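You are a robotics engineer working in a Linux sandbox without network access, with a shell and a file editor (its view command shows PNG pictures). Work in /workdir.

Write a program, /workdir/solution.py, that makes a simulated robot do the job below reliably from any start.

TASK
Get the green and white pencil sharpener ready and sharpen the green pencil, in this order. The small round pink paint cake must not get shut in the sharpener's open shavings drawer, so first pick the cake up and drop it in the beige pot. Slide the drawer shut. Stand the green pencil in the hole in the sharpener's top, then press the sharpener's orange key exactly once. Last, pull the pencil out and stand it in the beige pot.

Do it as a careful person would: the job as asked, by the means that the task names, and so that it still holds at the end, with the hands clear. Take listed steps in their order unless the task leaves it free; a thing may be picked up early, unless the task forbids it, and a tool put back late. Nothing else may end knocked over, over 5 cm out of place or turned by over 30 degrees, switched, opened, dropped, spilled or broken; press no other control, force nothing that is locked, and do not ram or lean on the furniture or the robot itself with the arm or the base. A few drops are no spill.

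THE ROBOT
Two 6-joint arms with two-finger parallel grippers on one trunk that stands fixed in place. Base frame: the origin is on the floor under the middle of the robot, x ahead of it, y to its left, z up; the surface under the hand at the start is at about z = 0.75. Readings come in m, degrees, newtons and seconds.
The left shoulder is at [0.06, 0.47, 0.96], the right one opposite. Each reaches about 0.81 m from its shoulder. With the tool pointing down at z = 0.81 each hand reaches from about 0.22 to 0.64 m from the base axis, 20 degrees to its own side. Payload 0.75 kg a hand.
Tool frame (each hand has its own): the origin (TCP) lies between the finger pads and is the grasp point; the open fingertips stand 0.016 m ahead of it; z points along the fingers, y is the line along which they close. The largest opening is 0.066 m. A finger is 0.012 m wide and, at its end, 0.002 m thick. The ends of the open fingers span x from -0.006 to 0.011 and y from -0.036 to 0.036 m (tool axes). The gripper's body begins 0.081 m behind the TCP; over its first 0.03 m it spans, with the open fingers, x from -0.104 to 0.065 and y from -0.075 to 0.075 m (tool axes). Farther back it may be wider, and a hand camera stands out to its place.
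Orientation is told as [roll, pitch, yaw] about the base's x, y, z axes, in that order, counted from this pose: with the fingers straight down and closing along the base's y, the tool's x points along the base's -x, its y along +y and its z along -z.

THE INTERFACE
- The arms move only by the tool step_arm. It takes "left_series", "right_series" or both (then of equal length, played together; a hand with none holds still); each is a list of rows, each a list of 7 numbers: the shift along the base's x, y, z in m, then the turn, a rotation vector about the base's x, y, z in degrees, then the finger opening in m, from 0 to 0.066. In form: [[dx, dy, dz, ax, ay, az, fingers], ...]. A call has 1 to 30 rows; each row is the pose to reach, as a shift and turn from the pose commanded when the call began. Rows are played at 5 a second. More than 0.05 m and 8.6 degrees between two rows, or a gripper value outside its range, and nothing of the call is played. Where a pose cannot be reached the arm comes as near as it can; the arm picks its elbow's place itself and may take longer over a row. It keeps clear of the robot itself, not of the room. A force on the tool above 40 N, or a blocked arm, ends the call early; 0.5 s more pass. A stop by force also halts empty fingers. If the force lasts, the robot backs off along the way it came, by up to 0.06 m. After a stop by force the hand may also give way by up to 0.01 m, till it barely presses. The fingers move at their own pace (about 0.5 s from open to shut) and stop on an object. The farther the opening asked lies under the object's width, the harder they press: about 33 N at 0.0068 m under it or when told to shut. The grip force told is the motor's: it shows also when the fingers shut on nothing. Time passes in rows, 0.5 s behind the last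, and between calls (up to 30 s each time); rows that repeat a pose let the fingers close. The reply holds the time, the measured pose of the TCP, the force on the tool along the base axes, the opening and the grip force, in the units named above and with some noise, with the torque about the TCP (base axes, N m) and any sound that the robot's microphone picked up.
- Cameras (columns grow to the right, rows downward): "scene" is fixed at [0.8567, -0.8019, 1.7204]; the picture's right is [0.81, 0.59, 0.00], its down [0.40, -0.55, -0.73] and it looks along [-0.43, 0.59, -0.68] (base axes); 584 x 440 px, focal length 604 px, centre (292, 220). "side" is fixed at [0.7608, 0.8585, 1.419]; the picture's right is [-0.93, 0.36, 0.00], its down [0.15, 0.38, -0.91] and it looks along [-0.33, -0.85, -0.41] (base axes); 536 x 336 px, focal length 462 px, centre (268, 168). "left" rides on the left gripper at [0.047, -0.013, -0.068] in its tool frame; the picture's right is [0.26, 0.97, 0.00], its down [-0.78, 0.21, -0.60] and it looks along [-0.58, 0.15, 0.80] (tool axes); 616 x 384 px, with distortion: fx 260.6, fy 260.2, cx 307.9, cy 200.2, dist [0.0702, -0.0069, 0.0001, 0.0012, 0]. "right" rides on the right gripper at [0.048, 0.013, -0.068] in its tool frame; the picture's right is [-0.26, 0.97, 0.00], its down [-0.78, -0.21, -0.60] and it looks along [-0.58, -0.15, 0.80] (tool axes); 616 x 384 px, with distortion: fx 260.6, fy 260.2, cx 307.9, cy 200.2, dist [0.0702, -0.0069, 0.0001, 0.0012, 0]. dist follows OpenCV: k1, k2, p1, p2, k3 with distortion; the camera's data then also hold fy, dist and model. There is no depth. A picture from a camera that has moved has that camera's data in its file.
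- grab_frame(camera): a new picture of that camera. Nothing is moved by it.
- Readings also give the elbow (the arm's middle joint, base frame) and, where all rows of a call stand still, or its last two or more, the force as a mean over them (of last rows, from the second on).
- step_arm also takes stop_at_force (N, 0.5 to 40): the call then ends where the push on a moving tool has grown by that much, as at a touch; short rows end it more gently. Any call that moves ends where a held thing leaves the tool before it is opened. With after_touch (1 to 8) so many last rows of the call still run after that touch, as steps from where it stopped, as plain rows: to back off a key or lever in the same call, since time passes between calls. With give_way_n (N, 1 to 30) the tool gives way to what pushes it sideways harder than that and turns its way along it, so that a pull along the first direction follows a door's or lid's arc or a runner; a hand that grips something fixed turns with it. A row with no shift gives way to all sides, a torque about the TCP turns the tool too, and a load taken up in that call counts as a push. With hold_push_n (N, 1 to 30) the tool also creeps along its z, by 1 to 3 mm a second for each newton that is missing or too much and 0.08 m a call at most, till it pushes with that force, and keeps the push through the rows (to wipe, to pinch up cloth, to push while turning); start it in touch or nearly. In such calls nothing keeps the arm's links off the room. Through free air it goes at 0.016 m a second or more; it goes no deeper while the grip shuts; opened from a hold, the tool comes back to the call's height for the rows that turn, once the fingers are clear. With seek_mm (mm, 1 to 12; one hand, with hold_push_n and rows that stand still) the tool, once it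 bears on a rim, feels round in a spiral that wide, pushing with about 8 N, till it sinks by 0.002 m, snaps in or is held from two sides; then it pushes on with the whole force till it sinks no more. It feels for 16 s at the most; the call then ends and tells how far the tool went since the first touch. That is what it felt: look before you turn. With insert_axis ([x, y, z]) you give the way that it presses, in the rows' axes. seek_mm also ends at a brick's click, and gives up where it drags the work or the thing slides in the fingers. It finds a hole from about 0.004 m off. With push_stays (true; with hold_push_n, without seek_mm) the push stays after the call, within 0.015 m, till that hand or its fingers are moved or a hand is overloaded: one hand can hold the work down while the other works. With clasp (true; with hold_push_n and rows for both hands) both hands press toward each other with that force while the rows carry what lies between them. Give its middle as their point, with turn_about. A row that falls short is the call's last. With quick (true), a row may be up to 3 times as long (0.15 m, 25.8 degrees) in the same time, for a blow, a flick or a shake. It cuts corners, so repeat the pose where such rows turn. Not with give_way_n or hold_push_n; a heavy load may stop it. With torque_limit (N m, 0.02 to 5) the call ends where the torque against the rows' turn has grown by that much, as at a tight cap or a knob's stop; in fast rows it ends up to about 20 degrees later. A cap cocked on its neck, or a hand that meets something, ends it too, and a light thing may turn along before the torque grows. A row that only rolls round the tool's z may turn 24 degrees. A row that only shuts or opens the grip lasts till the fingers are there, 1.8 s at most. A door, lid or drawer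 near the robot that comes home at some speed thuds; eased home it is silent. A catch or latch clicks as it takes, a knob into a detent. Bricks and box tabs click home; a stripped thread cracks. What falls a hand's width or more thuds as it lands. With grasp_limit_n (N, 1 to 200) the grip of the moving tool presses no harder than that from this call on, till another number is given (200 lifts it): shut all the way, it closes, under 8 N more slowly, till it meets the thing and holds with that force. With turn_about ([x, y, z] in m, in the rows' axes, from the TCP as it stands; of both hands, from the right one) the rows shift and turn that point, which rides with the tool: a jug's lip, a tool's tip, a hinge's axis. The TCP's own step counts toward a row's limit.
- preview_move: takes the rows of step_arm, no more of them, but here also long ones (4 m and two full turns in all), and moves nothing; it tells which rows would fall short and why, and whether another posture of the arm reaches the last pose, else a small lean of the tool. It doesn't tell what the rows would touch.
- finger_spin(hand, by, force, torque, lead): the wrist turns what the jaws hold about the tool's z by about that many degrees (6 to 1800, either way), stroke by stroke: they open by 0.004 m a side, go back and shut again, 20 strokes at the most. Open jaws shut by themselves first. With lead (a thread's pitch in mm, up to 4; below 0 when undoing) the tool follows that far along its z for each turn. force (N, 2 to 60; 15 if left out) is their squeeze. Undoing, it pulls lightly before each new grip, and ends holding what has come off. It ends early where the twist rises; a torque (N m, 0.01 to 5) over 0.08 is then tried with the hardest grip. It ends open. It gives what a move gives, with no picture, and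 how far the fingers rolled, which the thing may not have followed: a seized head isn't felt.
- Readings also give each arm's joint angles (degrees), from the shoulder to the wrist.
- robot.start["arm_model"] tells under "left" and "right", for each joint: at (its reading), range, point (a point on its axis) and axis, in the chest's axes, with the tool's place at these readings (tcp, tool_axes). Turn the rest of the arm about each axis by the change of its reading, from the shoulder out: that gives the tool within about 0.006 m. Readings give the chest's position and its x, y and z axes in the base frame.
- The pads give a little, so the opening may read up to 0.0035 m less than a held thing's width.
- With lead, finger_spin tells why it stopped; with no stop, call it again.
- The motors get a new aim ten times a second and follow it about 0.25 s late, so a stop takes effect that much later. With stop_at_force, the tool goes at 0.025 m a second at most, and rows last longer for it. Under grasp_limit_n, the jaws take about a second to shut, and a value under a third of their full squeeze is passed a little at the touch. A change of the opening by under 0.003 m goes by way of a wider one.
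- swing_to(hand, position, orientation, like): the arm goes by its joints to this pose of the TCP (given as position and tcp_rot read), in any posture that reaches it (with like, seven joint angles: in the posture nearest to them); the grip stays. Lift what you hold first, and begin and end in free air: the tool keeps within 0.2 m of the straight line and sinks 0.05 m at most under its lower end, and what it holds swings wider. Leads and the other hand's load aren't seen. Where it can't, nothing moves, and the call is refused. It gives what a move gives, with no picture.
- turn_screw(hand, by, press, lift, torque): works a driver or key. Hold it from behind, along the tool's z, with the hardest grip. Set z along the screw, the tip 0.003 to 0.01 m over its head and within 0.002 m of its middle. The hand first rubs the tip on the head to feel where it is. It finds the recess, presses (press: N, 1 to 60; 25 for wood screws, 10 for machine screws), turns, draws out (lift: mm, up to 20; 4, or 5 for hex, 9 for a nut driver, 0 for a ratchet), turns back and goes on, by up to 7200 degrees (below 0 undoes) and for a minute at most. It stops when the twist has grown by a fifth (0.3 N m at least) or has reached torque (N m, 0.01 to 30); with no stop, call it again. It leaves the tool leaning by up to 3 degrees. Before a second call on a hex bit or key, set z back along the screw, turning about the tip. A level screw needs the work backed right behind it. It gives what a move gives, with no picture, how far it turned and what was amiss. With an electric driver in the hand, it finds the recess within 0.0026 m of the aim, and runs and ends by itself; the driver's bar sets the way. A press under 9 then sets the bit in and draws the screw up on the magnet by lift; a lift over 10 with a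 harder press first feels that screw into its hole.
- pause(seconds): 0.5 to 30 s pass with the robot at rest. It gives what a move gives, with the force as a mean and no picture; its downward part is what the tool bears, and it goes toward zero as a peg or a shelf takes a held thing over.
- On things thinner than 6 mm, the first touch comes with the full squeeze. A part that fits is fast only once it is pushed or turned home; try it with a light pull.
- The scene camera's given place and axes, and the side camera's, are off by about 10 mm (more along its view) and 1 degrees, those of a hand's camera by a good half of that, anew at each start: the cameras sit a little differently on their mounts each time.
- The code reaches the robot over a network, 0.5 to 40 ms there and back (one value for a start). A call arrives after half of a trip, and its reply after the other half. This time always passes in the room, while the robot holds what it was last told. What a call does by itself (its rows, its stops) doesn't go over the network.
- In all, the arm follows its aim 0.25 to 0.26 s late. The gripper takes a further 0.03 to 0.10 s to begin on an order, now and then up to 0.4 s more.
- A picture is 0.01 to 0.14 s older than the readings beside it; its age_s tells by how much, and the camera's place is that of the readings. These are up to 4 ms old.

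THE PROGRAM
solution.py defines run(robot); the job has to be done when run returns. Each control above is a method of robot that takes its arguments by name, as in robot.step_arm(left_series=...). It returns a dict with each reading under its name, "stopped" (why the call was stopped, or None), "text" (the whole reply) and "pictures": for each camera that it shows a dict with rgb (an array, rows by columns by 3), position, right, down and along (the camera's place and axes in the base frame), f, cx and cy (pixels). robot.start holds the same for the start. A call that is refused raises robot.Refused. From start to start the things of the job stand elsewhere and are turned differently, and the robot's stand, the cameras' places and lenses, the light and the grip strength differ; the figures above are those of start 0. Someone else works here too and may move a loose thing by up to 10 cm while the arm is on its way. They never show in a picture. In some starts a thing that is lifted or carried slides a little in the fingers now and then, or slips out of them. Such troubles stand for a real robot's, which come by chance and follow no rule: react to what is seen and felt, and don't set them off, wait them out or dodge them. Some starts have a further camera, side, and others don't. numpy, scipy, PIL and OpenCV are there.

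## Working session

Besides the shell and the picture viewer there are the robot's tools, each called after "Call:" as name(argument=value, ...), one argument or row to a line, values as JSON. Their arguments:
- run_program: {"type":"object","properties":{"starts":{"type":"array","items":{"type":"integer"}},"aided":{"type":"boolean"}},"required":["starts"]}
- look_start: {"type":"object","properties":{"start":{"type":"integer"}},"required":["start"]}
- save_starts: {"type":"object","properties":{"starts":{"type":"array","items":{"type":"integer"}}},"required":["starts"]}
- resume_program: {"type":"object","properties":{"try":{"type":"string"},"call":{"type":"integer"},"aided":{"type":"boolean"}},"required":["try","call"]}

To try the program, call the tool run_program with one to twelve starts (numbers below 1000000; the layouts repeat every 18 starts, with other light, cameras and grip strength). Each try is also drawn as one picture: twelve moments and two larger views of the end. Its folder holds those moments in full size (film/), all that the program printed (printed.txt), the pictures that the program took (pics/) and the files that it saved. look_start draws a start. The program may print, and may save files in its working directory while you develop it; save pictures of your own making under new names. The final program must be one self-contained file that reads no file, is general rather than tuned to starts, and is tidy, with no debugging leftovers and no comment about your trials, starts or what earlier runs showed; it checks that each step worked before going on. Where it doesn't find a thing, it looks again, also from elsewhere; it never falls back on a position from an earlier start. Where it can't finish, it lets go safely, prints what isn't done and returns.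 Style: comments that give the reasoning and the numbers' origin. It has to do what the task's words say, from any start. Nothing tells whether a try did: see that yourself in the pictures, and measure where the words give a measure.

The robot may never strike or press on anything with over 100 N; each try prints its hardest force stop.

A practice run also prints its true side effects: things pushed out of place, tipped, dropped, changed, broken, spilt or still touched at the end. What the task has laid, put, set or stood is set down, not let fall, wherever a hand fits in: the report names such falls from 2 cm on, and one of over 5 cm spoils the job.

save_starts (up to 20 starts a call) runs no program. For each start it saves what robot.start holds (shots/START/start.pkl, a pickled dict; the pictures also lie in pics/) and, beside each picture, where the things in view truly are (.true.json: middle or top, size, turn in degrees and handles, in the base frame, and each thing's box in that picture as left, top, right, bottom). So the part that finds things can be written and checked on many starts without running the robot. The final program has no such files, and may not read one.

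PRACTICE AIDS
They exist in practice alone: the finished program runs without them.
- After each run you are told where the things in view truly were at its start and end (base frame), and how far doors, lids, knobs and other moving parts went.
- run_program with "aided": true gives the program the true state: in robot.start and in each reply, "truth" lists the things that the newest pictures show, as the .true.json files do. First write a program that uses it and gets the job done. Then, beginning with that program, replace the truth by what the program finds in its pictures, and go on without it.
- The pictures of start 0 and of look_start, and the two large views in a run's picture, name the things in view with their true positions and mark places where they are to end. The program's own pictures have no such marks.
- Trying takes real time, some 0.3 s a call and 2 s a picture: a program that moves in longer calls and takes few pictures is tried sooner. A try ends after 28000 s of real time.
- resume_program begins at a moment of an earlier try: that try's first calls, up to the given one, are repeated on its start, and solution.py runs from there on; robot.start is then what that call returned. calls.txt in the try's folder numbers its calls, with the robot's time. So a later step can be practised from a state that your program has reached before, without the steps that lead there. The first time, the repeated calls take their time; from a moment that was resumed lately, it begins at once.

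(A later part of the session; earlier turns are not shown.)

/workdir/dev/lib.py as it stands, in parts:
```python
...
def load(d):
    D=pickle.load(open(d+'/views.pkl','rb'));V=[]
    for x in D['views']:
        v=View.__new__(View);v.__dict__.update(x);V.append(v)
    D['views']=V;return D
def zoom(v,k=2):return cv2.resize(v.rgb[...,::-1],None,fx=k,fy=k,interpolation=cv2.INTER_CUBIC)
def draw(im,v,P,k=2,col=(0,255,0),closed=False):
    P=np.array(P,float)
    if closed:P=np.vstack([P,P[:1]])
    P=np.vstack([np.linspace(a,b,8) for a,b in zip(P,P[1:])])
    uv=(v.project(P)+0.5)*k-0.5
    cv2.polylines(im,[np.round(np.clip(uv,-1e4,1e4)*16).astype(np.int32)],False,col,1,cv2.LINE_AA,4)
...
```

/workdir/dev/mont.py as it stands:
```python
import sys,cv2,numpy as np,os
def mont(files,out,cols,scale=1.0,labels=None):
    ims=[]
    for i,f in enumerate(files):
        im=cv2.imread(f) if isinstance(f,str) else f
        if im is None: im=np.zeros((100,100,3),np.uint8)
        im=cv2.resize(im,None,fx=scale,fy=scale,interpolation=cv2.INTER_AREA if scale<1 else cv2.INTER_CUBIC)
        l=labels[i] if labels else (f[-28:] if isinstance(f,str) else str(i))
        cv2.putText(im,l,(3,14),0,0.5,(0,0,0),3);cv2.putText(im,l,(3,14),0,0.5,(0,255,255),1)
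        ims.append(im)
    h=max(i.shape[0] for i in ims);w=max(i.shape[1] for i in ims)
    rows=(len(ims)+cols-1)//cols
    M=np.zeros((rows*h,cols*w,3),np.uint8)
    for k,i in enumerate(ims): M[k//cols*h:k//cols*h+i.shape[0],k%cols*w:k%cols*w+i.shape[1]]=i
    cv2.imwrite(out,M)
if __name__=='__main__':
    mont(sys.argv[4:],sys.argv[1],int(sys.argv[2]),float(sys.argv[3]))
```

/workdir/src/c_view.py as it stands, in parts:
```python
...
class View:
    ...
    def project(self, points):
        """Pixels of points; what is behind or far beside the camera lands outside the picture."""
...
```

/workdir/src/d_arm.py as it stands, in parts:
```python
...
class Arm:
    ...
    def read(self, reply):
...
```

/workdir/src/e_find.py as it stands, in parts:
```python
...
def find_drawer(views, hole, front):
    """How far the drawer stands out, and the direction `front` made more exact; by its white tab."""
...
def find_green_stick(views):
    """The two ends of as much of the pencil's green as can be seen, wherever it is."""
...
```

Call:
run_program(
  starts=[7],
  aided=true,
)

```text
start 7: the program ran to its end; ended at 683 s after 301 calls; force stops 0; side effects: none; picture: runs/010_start7/film.png
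truly, at the start (base frame, m): rose paint cake middle [0.49, -0.04, 0.756], turned 34.0 degrees; brush pot middle [0.31, -0.118, 0.8], turned -111.0 degrees; shavings drawer middle [0.54, 0.028, 0.772], slid to 0.054 (shut 0.0, open 0.055); coloured pencil middle [0.372, 0.052, 0.753], turned 71.0 degrees; sharpener hole top [0.614, 0.03, 0.823], turned -89.0 degrees; sharpener key middle [0.586, 0.029, 0.867], slid to -0.0 (shut 0.0, open 0.003); eraser middle [0.3, 0.1, 0.756], turned -90.0 degrees; ink pad middle [0.449, -0.215, 0.756], turned -90.0 degrees; rubber stamp middle [0.45, -0.31, 0.789], turned -78.0 degrees; ink pad lid middle [0.521, -0.215, 0.753], turned to 180.0 degrees (shut 0.0, open 180.0); electric pencil sharpener middle [0.614, 0.03, 0.808], turned -89.0 degrees; embosser lever middle [0.649, -0.09, 0.846], turned to -24.0 degrees (shut -24.0, open 1.0); dryer switch middle [0.59, -0.4, 0.805], slid to 0.0 (shut 0.0, open 0.01); craft dryer middle [0.555, -0.4, 0.776], turned 180.0 degrees; card embosser middle [0.65, -0.09, 0.775], turned -90.0 degrees
truly, at the end (base frame, m): rose paint cake middle [0.307, -0.114, 0.762], turned 16.0 degrees; brush pot middle [0.31, -0.118, 0.8], turned -111.0 degrees; shavings drawer middle [0.594, 0.029, 0.772], slid to 0.0 (shut 0.0, open 0.055); coloured pencil middle [0.314, -0.105, 0.826], turned -89.0 degrees; sharpener hole top [0.614, 0.03, 0.823], turned -89.0 degrees; sharpener key middle [0.586, 0.029, 0.867], slid to -0.0 (shut 0.0, open 0.003); rubber stamp middle [0.45, -0.31, 0.789], turned -78.0 degrees; dryer switch middle [0.59, -0.4, 0.805], slid to 0.0 (shut 0.0, open 0.01); blank watercolour card middle [0.51, -0.503, 0.75], turned -83.0 degrees; craft dryer middle [0.555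, -0.4, 0.776], turned 180.0 degrees; ink pad middle [0.449, -0.215, 0.756], turned -90.0 degrees
truly, parts that move: shavings drawer slides from 0 (shut) to 55 (open) mm: 54 at the start, -0 to 54 on the way, 0 at the end; sharpener key slides from 0 (shut) to 3 (open) mm: -0 at the start, -0 to 3 on the way, -0 at the end; ink pad lid turns from 0 (shut) to 180 (open) degrees: 180 at the start, 180 to 180 on the way, 180 at the end; embosser lever turns from -24 (shut) to 1 (open) degrees: -24 at the start, -24 to -24 on the way, -24 at the end; dryer switch slides from 0 (shut) to 10 (open) mm: 0 at the start, 0 to 0 on the way, 0 at the end
KEY 0.003 [ -1.2   0.6 -11.5] {'stopped': None, 'time': 343.3, 'heard': 'click', 'pictures': {}} 12]
left joints allow a turn about the tool's z of: [160.0, -180.0]
chest position: [-0.0003, 0.0001, 0.9602]
chest axes: [[1.0, 0.0, 0.0002], [0.0, 1.0, -0.0001], [-0.0002, 0.0001, 1.0]]
heard: click [0.003]
KEY 0.006 [ -1.1   0.5 -11.5] {'stopped': None, 'time': 344.4, 'pictures': {}} _elbow: [0.0044, -0.482, 1.2612]
left joints allow a turn about the tool's z of: [160.0, -180.0]
chest position: [-0.0001, -0.0, 0.9602]
chest axes: [[1.0, 0.0, 0.0], [0.0, 1.0, 0.0], [0.0, 0.0, 1.0]] [0.0029]
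KEY 0.009 [ -1.    0.5 -11.4] {'stopped': None, 'time': 345.7, 'pictures': {}} 4, -0.482, 1.2612]
left joints allow a turn about the tool's z of: [160.0, -180.0]
chest position: [-0.0003, -0.0, 0.9602]
chest axes: [[1.0, 0.0, 0.0002], [0.0, 1.0, -0.0001], [-0.0002, 0.0001, 1.0]] [0.003]
t_joint angles: [11.3, -22.0, 0.0, 104.8, 3.4, 96.8, 9.5]
right_elbow: [0.0053, -0.4807, 1.2619]
chest position: [-0.0001, -0.0, 0.9602]
chest axes: [[1.0, 0.0, 0.0], [0.0, 1.0, 0.0], [0.0, 0.0, 1.0]]
setback: the pencil does not come to the right place
done
```

```bash
cd /workdir; sed -n '13,$p' runs/010_start7/notes.txt | cut -c1-170; grep -v step_arm runs/010_start7/calls.txt | grep -v grab | head
```

```text
176 v19 sharpener Sharpener(hole=array([0.6126, 0.0314, 0.866 ]), front=array([-0.9994, -0.0341,  0.    ]), drawer=np.float64(0.019000000000000045))
178 v19 approach ('r c1.8 t34 h29', array([0.5025, 0.0228, 0.7887]))
203 v21   settled r [-0.5  0.4 -0.2]
220 v23 sharpener Sharpener(hole=array([0.6113, 0.0313, 0.866 ]), front=array([-0.9993, -0.0384,  0.    ]), drawer=np.float64(-0.0004999999999999727))
220 v23 >> stand_pencil_in_hole
222 v23 approach ('r c1.5 t10 h71', array([0.3596, 0.0233, 0.7671]))
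238 v24   settled r [-0.3  0.3  0.3]
240 v24   settled r [-0.1 -0.1  0.5]
241 v24 took [0.1 0.2 0.6] w 6.5
241 v24 held [-112.8   -0.2   34.1] [ 0.9848  0.0023 -0.1739] tip [0.3978 0.1341 0.7539] hole [0.6113 0.0313 0.866 ]
243 v24 approach ('r c0.3 t79 h59', array([0.6043, 0.0193, 0.94  ]))
266 v27 held [-115.4   -2.    36.1] [ 0.9857  0.0183 -0.1676] tip [0.6108 0.0328 0.9047] hole [0.6114 0.0322 0.866 ]
269 v27   settled r [ 0.  -0.2  1.3]
280 v30 held [-115.7   -2.8   36.3] [ 0.986   0.0217 -0.1652] tip [0.6108 0.0325 0.8789] hole [0.6115 0.032  0.866 ]
282 v30   settled r [-0.4 -0.1 -1.1]
289 v30   settled r [-0.5 -0.4 -1.7]
291 v30   settled r [ 1.1 -0.7  0.4]
292 v30   settled r [0.6 0.4 2. ]
294 v30   settled r [-0.2  0.6  2. ]
308 v33 standing Pencil(tip=array([0.6117, 0.0316, 0.8243]), along=array([-0.0039,  0.0499,  0.9987]))
308 v33 >> press_key
310 v33 approach ('l c1.6 t34 h-50', array([0.5808, 0.0342, 0.8965]))
342 v35   settled l [-0.7 -0.1 -0.6]
348 v35 >> stand_pencil_in_pot
354 v35 approach ('l c0.6 t81 h-18', array([0.6056, 0.04  , 0.9551]))
362 v36 unlocated left
365 v36   settled l [ 0.7 -0.2 -0.9]
367 v36   settled l [-0.4 -0.7 -0.5]
368 v36 took [-0.4 -0.7 -0.5] w 6.0
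368 v36 held [127.5   1.2  28.8] [-0.9847 -0.0031 -0.1744] tip [0.6117 0.0316 0.8243] hole [0.6115 0.032  0.866 ]
371 v36 approach ('l c0.2 t62 h-128', array([ 0.2821, -0.111 ,  0.8764]))
379 v37 pot [ 0.3093 -0.1137  0.85  ]
392 v40 held [136.3  -8.5  30.5] [-0.9854  0.0541 -0.1613] tip [ 0.2805 -0.1074  0.8921] hole [0.6115 0.032  0.866 ]
399 v40   settled l [ 0.5 -0.5 -1.6]
399 v41 pot [ 0.3093 -0.1137  0.85  ]
410 v44 held [130.7  -0.2  28.1] [-0.9871  0.02   -0.1586] tip [ 0.284  -0.1188  0.877 ] hole [0.6115 0.032  0.866 ]
417 v44   settled l [0.6 0.  0.7]
417 v45 pot [0.4001 0.0056 0.85  ]
428 v48 held [130.9  -1.2  29.2] [-0.9869  0.0211 -0.1601] tip [ 0.2798 -0.1137  0.8697] hole [0.6115 0.032  0.866 ]
428 v48 SETBACK the pencil does not come to the right place
428 v48 >> recover
433 v48 approach ('l c2.3 t9 h-45', array([0.298 , 0.0043, 0.7688]))
541 v60 survey cake None pot [ 0.3079 -0.1144  0.85  ] Sharpener(hole=array([0.6108, 0.0315, 0.866 ]), front=array([-0.9997, -0.0251,  0.    ]), drawer=np.float64(0.00100
541 v60 >> stand_pencil_in_pot
549 v60 approach ('r c1.6 t6 h42', array([0.2883, 0.0103, 0.7667]))
562 v61   settled r [0.4 0.7 0.7]
566 v61   settled r [0.3 0.1 1.1]
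568 v61 took [0.4 0.1 1.3] w 6.6
568 v61 held [144.9   0.7  14.2] [-1.     -0.0009  0.0014] tip [ 0.3907 -0.0924  0.7541] hole [0.6108 0.0315 0.866 ]
570 v61 approach ('r c0.2 t69 h130', array([ 0.3171, -0.0866,  0.8925]))
577 v62 pot [ 0.3086 -0.1137  0.85  ]
607 v65 held [143.1   0.1  13.1] [-0.9999  0.0091 -0.0043] tip [ 0.3087 -0.0859  0.9089] hole [0.6108 0.0315 0.866 ]
615 v65   settled r [ 0.1 -0.8 -1.1]
615 v66 pot [ 0.3093 -0.1137  0.85  ]
636 v69 held [146.6   1.8  14.1] [-1.     -0.0057 -0.0007] tip [ 0.3067 -0.0873  0.866 ] hole [0.6108 0.0315 0.866 ]
640 v69   settled r [-0.3 -0.3 -1.9]
645 v69   settled r [ 1.1 -0.2  0.6]
648 v69   settled r [ 0.7 -1.1 -2.6]
651 v69   settled r [ 0.4  0.2 -0.2]
667 v72 standing Pencil(tip=array([ 0.3126, -0.1507,  0.7569]), along=array([-0.0063,  0.5712,  0.8208]))
683 v72 right [ 0.89  0.33 -0.16 -3.53 -0.37  2.72] [-5.5  5.5  0.2] [ 2.3 -4.9 -7.6  0.  -0.2 -0.1] 26
683 v72 left [ 0.56 -0.05  0.15 -1.74 -3.59  3.58] [-14.    3.5   0.2] [-0.8  6.3  8.7 -0.6  0.   0.1] 23
1 0.8 s swing_to
2 1.5 s swing_to
159 351.2 s pause
```

View /workdir/runs/010_start7/film.png

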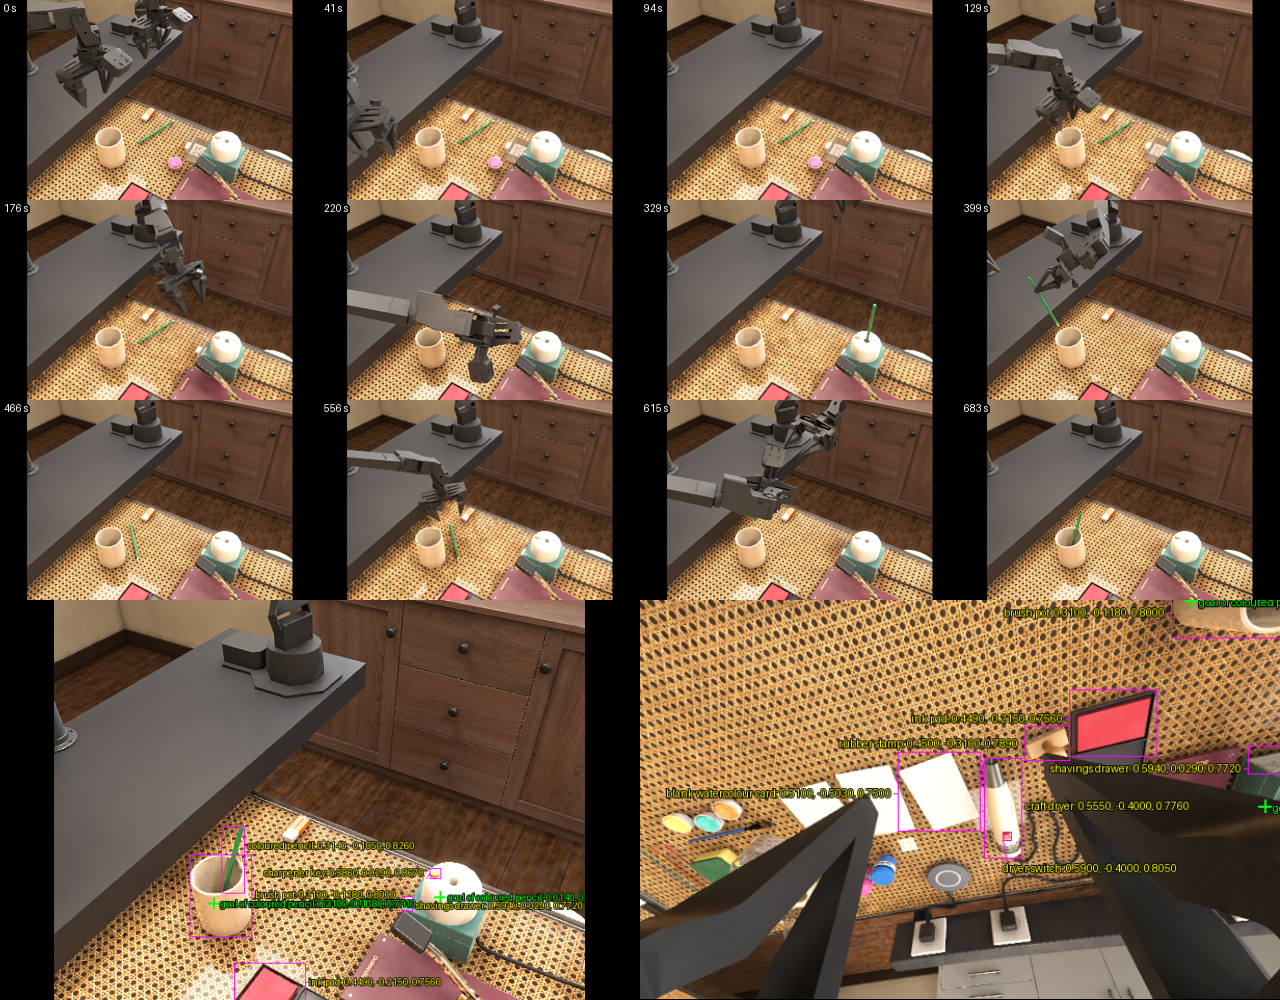

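```bash
cd /workdir; sed -n '7,13p' runs/010_start7/notes.txt | cut -c1-170; cat > dev/t22.py <<'E'
exec(open('/workdir/dev/lib.py').read())
D=load('runs/010_start7');V=D['views']
for k in (17,18,37,38,39,44):print(k,V[k].cam,V[k].located,V[k].pos)
def fit(v):return cv2.resize(v.rgb[...,::-1],(616,384)) if v.cam=='scene' else v.rgb[...,::-1]
cv2.imwrite('/tmp/a.png',np.vstack([np.hstack([fit(V[a]) for a in p]) for p in((17,44),(37,38))]))
h=np.array([0.6113,0.0313,0.866]);f=np.array([-0.9993,-0.0384,0])
for vs in([17],[18],[17,18],[21],[22]):print(vs,find_drawer([V[k] for k in vs],h,f))
E
python3 dev/t22.py
```

```text
116 v13 approach ('r c0.5 t0 h0', array([ 0.3105, -0.114 ,  0.8651]))
122 v14 pot [ 0.3101 -0.1159  0.85  ]
124 v14   settled r [ 0.8  0.2 -1.7]
133 v15 >> shut_drawer
135 v15 approach ('l c1.9 t29 h-19', array([0.4671, 0.0249, 0.7919]))
159 v17   settled l [ 0.4 -0.2  0.6]
176 v19 sharpener Sharpener(hole=array([0.6126, 0.0314, 0.866 ]), front=array([-0.9994, -0.0341,  0.    ]), drawer=np.float64(0.019000000000000045))
17 left True [0.4998 0.0445 1.0236]
18 scene True [ 0.7238 -0.4897  1.4561]
37 right True [ 0.3204 -0.2307  1.1094]
38 right True [ 0.1561 -0.2317  1.1752]
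39 scene True [ 0.7238 -0.4897  1.4561]
44 scene True [ 0.7238 -0.4897  1.4561]
[17] (np.float64(0.019000000000000045), array([-1.   , -0.009,  0.   ]))
[18] (np.float64(0.017500000000000043), array([-0.9993, -0.0384,  0.    ]))
[17, 18] (np.float64(0.018000000000000044), array([-0.9996, -0.0265,  0.    ]))
[21] (np.float64(2.7755575615628914e-17), array([-0.9997, -0.0233,  0.    ]))
[22] (np.float64(-0.0004999999999999727), array([-0.9995, -0.0308,  0.    ]))
```

View /tmp/a.png

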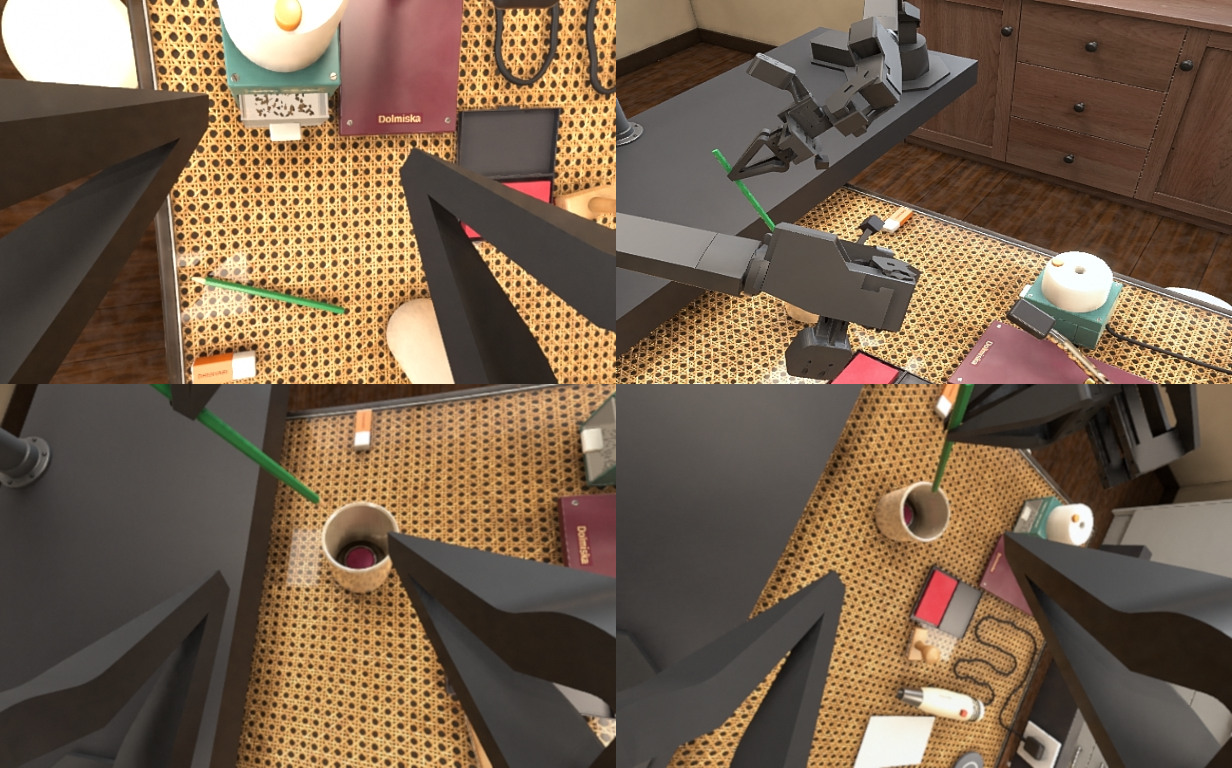

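```bash
cd /workdir; awk '$1>=150 && $1<=172' runs/010_start7/moves.txt | cut -c1-210;echo; awk '$1>=203 && $1<=212' runs/010_start7/moves.txt | cut -c1-210; cat > dev/t22.py <<'E'
exec(open('/workdir/dev/lib.py').read())
D=load('runs/010_start7');V=D['views']
for vs in([37,38,39],[37,38],[37,39],[38,39],[41,42,43],[45,46,47]):
    e=find_green_stick([V[k] for k in vs]);v=V[vs[-1]];p,R=v.poses['left']
    print(vs,None if e is None else ((e-p)@R*1e3).round(1).ravel(),[V[k].pos for k in vs[:2]])
e=find_green_stick([V[k] for k in (37,38,39)])
ims=[]
for k in (37,38,39):
    im=zoom(V[k],4);draw(im,V[k],e,4,(255,0,255));c=(V[k].project(e[np.argmin(e[:,2])])*4).astype(int)
    im=cv2.copyMakeBorder(im,400,400,400,400,0);ims.append(im[c[1]+400-380:c[1]+400+60,c[0]+400-280:c[0]+400+120])
cv2.imwrite('/tmp/a.png',np.hstack(ims))
E
python3 dev/t22.py
```

```text
152 l n6 want [ 0.51  7.1  -1.85  2.6  -5.09 -3.08] err [ 0.06  0.14 -0.61 -0.24  0.61  0.21] push [ 0.15  1.19 -0.42  0.11 -0.13 -0.17] F [0.9, -0.5, -1.2]
153 l n1 want [-0.06 -0.14  0.61  0.24 -0.61 -0.21] err [-0.14  0.08 -0.2  -0.02 -0.17  0.19] push [-0.16 -0.81  0.53  0.12 -0.02 -0.28] F [9.4, -14.3, -2.7]
154 l n1 want [ 0.14 -0.08  0.2   0.02  0.17 -0.19] err [ 0.06  0.03  0.41 -0.21 -0.25 -0.09] push [ 0.11 -0.83  0.29  0.12  0.4  -0.23] F [-0.7, 2.1, -2.6]
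156 l n1 want [-0.06 -0.03 -0.41  0.21  0.25  0.09] err [-0.09  0.02  0.37  0.11 -0.08 -0.14] push [-0.11 -0.83 -0.64  0.05  0.45  0.23] F [2.2, -3.0, -2.5]
157 l n1 want [ 0.09 -0.02 -0.37 -0.11  0.08  0.14] err [-0.05  0.    0.03 -0.3   0.06  0.09] push [ 0.15 -0.83 -0.66  0.    0.41  0.18] F [0.4, -0.6, -2.0]
158 l n1 want [ 0.05 -0.   -0.03  0.3  -0.06 -0.09] err [-0.02  0.02 -0.19 -0.25  0.03  0.1 ] push [ 0.16 -0.83 -0.66  0.2  -0.04 -0.29] F [6.4, -8.1, -2.1]
159 l n1 want [ 0.02 -0.02  0.19  0.25 -0.03 -0.1 ] err [-0.02  0.01 -0.12  0.1   0.09 -0.18] push [ 0.16 -0.83  0.36  0.14 -0.04 -0.18] F [9.8, -13.1, -1.2]
162 l n6 want [ 2.95  4.43 -8.83 -3.97  2.99  6.87] err [-0.07 -0.45  0.45  0.01 -0.32 -0.16] push [ 0.16  1.19 -0.66  0.    0.41  0.18] F [10.9, -13.4, -0.9]
164 l n5 want [ 1.99  4.28 -8.16 -2.62  3.35  4.67] err [-0.12 -0.58  0.4  -0.13 -0.21 -0.1 ] push [ 0.16  1.19 -0.66  0.    0.41  0.18] F [-11.1, 12.4, -0.9]
166 l n3 want [ 0.91  2.49 -4.26 -0.96  1.82  2.  ] err [-0.02 -0.38  0.11 -0.05 -0.17  0.12] push [ 0.16  1.19 -0.66  0.    0.41  0.18] F [-5.9, 7.0, -1.5]
168 l n4 want [ -3.04 -10.09  15.45   3.62  -3.65  -6.55] err [ 0.08  0.42  0.06  0.11  0.05 -0.11] push [-0.11 -0.83  0.36  0.14 -0.04 -0.18] F [-5.3, 7.1, -3.4]

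203 r n1 want [ 0.1  -0.   -0.18 -0.42 -0.14  0.33] err [ 0.06 -0.07  0.27 -0.23 -0.36  0.4 ] push [ 0.17 -0.89 -0.79 -0.2   0.12 -0.12] F [8.7, 13.3, -1.2]
205 r n4 want [-1.43  3.02 -6.27  2.87  2.79 -4.29] err [ 0.19 -0.2   0.06  0.21  0.25 -0.05] push [-0.01  1.22 -0.79  0.29  0.74 -0.44] F [7.7, 11.2, -1.7]
206 r n3 want [-1.12  2.59 -4.93  1.54  1.83 -2.57] err [ 0.19 -0.12 -0.28  0.02  0.41  0.05] push [-0.01  1.22 -0.79  0.29  0.74 -0.44] F [6.8, 8.8, -0.3]
208 r n2 want [-0.58  1.26 -2.03  0.71  0.61 -1.15] err [ 0.33 -0.38 -0.17  0.25  0.52 -0.4 ] push [-0.01  1.22 -0.79  0.29  0.74 -0.44] F [4.7, 9.2, 2.6]
210 r n4 want [  2.53 -11.32  18.7   -5.6   -6.11   8.36] err [-0.03  0.35 -0.13 -0.07  0.02  0.21] push [ 0.17 -0.89  0.13 -0.2   0.12 -0.12] F [1.2, 1.1, -2.7]
[37, 38, 39] [-38.6   1.1   1.9 119.   -7.6  27.7] [array([ 0.3204, -0.2307,  1.1094]), array([ 0.1561, -0.2317,  1.1752])]
[37, 38] [-35.4   1.9   3.7 116.8  -4.2  26.7] [array([ 0.3204, -0.2307,  1.1094]), array([ 0.1561, -0.2317,  1.1752])]
[37, 39] None [array([ 0.3204, -0.2307,  1.1094]), array([ 0.7238, -0.4897,  1.4561])]
[38, 39] [-39.3   0.4   1.7 112.7  -4.2  26. ] [array([ 0.1561, -0.2317,  1.1752]), array([ 0.7238, -0.4897,  1.4561])]
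[41, 42, 43] [-39.5   3.2   0.8 113.5   0.1  25.3] [array([ 0.3188, -0.2319,  1.0755]), array([ 0.4498, -0.1523,  1.038 ])]
[45, 46, 47] [-38.4   2.4   1.7 113.6  -0.8  26.4] [array([ 0.3199, -0.2328,  1.0778]), array([ 0.4476, -0.1514,  1.0394])]
```

View /tmp/a.png

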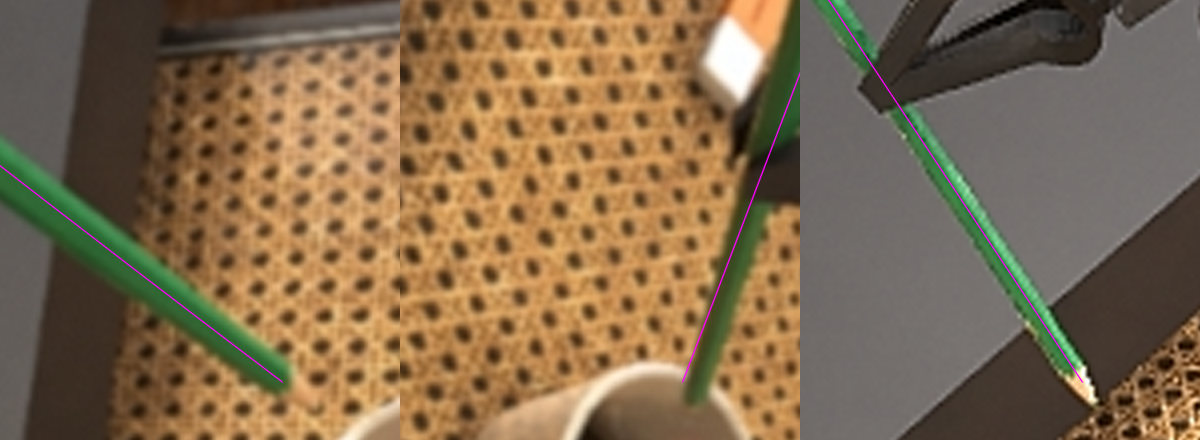

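```bash
cd /workdir; awk '$2>=157 && $2<=170' runs/010_start7/calls.txt; cp solution.py /tmp/sol_keep.py; cat > solution.py <<'E'
def run(robot):
    print([ (t['name'],t.get('now')) for t in robot.start['truth'] if 'drawer' in t['name']], robot.start['left_position'])
    robot.grab_frame(camera='scene');robot.grab_frame(camera='left')
E
```

```text
66 158.1 s step_arm
67 159.4 s step_arm
68 161.8 s step_arm
69 163.9 s step_arm
70 165.6 s step_arm
71 167.6 s step_arm
72 169.0 s step_arm
```

Call:
resume_program(
  try="runs/010_start7",
  call=70,
  aided=true,
)

```text
start 7: the program ran to its end; ended at 165 s after 2 calls; force stops 0; side effects: sharpener drawer is still touched; picture: runs/011_start7/film.png
truly, at the start (base frame, m): rose paint cake middle [0.49, -0.04, 0.756], turned 34.0 degrees; brush pot middle [0.31, -0.118, 0.8], turned -111.0 degrees; shavings drawer middle [0.54, 0.028, 0.772], slid to 0.054 (shut 0.0, open 0.055); coloured pencil middle [0.372, 0.052, 0.753], turned 71.0 degrees; sharpener hole top [0.614, 0.03, 0.823], turned -89.0 degrees; sharpener key middle [0.586, 0.029, 0.867], slid to -0.0 (shut 0.0, open 0.003); eraser middle [0.3, 0.1, 0.756], turned -90.0 degrees; ink pad middle [0.449, -0.215, 0.756], turned -90.0 degrees; rubber stamp middle [0.45, -0.31, 0.789], turned -78.0 degrees; ink pad lid middle [0.521, -0.215, 0.753], turned to 180.0 degrees (shut 0.0, open 180.0); electric pencil sharpener middle [0.614, 0.03, 0.808], turned -89.0 degrees; embosser lever middle [0.649, -0.09, 0.846], turned to -24.0 degrees (shut -24.0, open 1.0); dryer switch middle [0.59, -0.4, 0.805], slid to 0.0 (shut 0.0, open 0.01); craft dryer middle [0.555, -0.4, 0.776], turned 180.0 degrees; card embosser middle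 [0.65, -0.09, 0.775], turned -90.0 degrees
truly, at the end (base frame, m): rose paint cake middle [0.301, -0.116, 0.762], turned 14.0 degrees; brush pot middle [0.31, -0.118, 0.8], turned -111.0 degrees; shavings drawer middle [0.581, 0.029, 0.772], slid to 0.0128 (shut 0.0, open 0.055); coloured pencil middle [0.372, 0.052, 0.753], turned 71.0 degrees; sharpener hole top [0.614, 0.03, 0.823], turned -89.0 degrees; sharpener key middle [0.586, 0.029, 0.867], slid to -0.0 (shut 0.0, open 0.003); electric pencil sharpener middle [0.614, 0.03, 0.808], turned -89.0 degrees; embosser lever middle [0.649, -0.09, 0.846], turned to -24.0 degrees (shut -24.0, open 1.0); card embosser middle [0.65, -0.09, 0.775], turned -90.0 degrees; electric pencil sharpener cord middle [0.761, 0.028, 0.764]; ink pad lid middle [0.521, -0.215, 0.753], turned to 180.0 degrees (shut 0.0, open 180.0); eraser middle [0.3, 0.1, 0.756], turned -90.0 degrees; ink pad middle [0.449, -0.215, 0.756], turned -90.0 degrees; rubber stamp middle [0.45, -0.31, 0.789], turned -78.0 degrees; craft dryer cord middle [0.708, -0.302, 0.754]; dryer switch middle [0.59, -0.4, 0.805], slid to 0.0 (shut 0.0, open 0.01)
truly, parts that move: shavings drawer slides from 0 (shut) to 55 (open) mm: 54 at the start, 12.8 to 54 on the way, 12.8 at the end; sharpener key slides from 0 (shut) to 3 (open) mm: -0 at the start, -0 to -0 on the way, -0 at the end; ink pad lid turns from 0 (shut) to 180 (open) degrees: 180 at the start, 180 to 180 on the way, 180 at the end; embosser lever turns from -24 (shut) to 1 (open) degrees: -24 at the start, -24 to -24 on the way, -24 at the end; dryer switch slides from 0 (shut) to 10 (open) mm: 0 at the start, 0 to 0 on the way, 0 at the end
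[('shavings drawer', 0.0128)] [0.5444, 0.0294, 0.7921]
```

```bash
cd /workdir; ls runs/011_start7/pics | tail -4; python3 - <<'E'
import cv2,glob,numpy as np
f=sorted(glob.glob('/workdir/runs/011_start7/pics/*.png'))
a=cv2.imread([x for x in f if 'scene' in x][-1]);b=cv2.imread([x for x in f if 'left' in x][-1])
a=cv2.resize(a[270:390,340:500],None,fx=4,fy=4,interpolation=cv2.INTER_CUBIC);b=cv2.resize(b[30:270,180:480],None,fx=2,fy=2,interpolation=cv2.INTER_CUBIC)
cv2.imwrite('/tmp/a.png',np.hstack([a,b]))
E
```

```text
093_scene.json
093_scene.png
094_left.json
094_left.png
```

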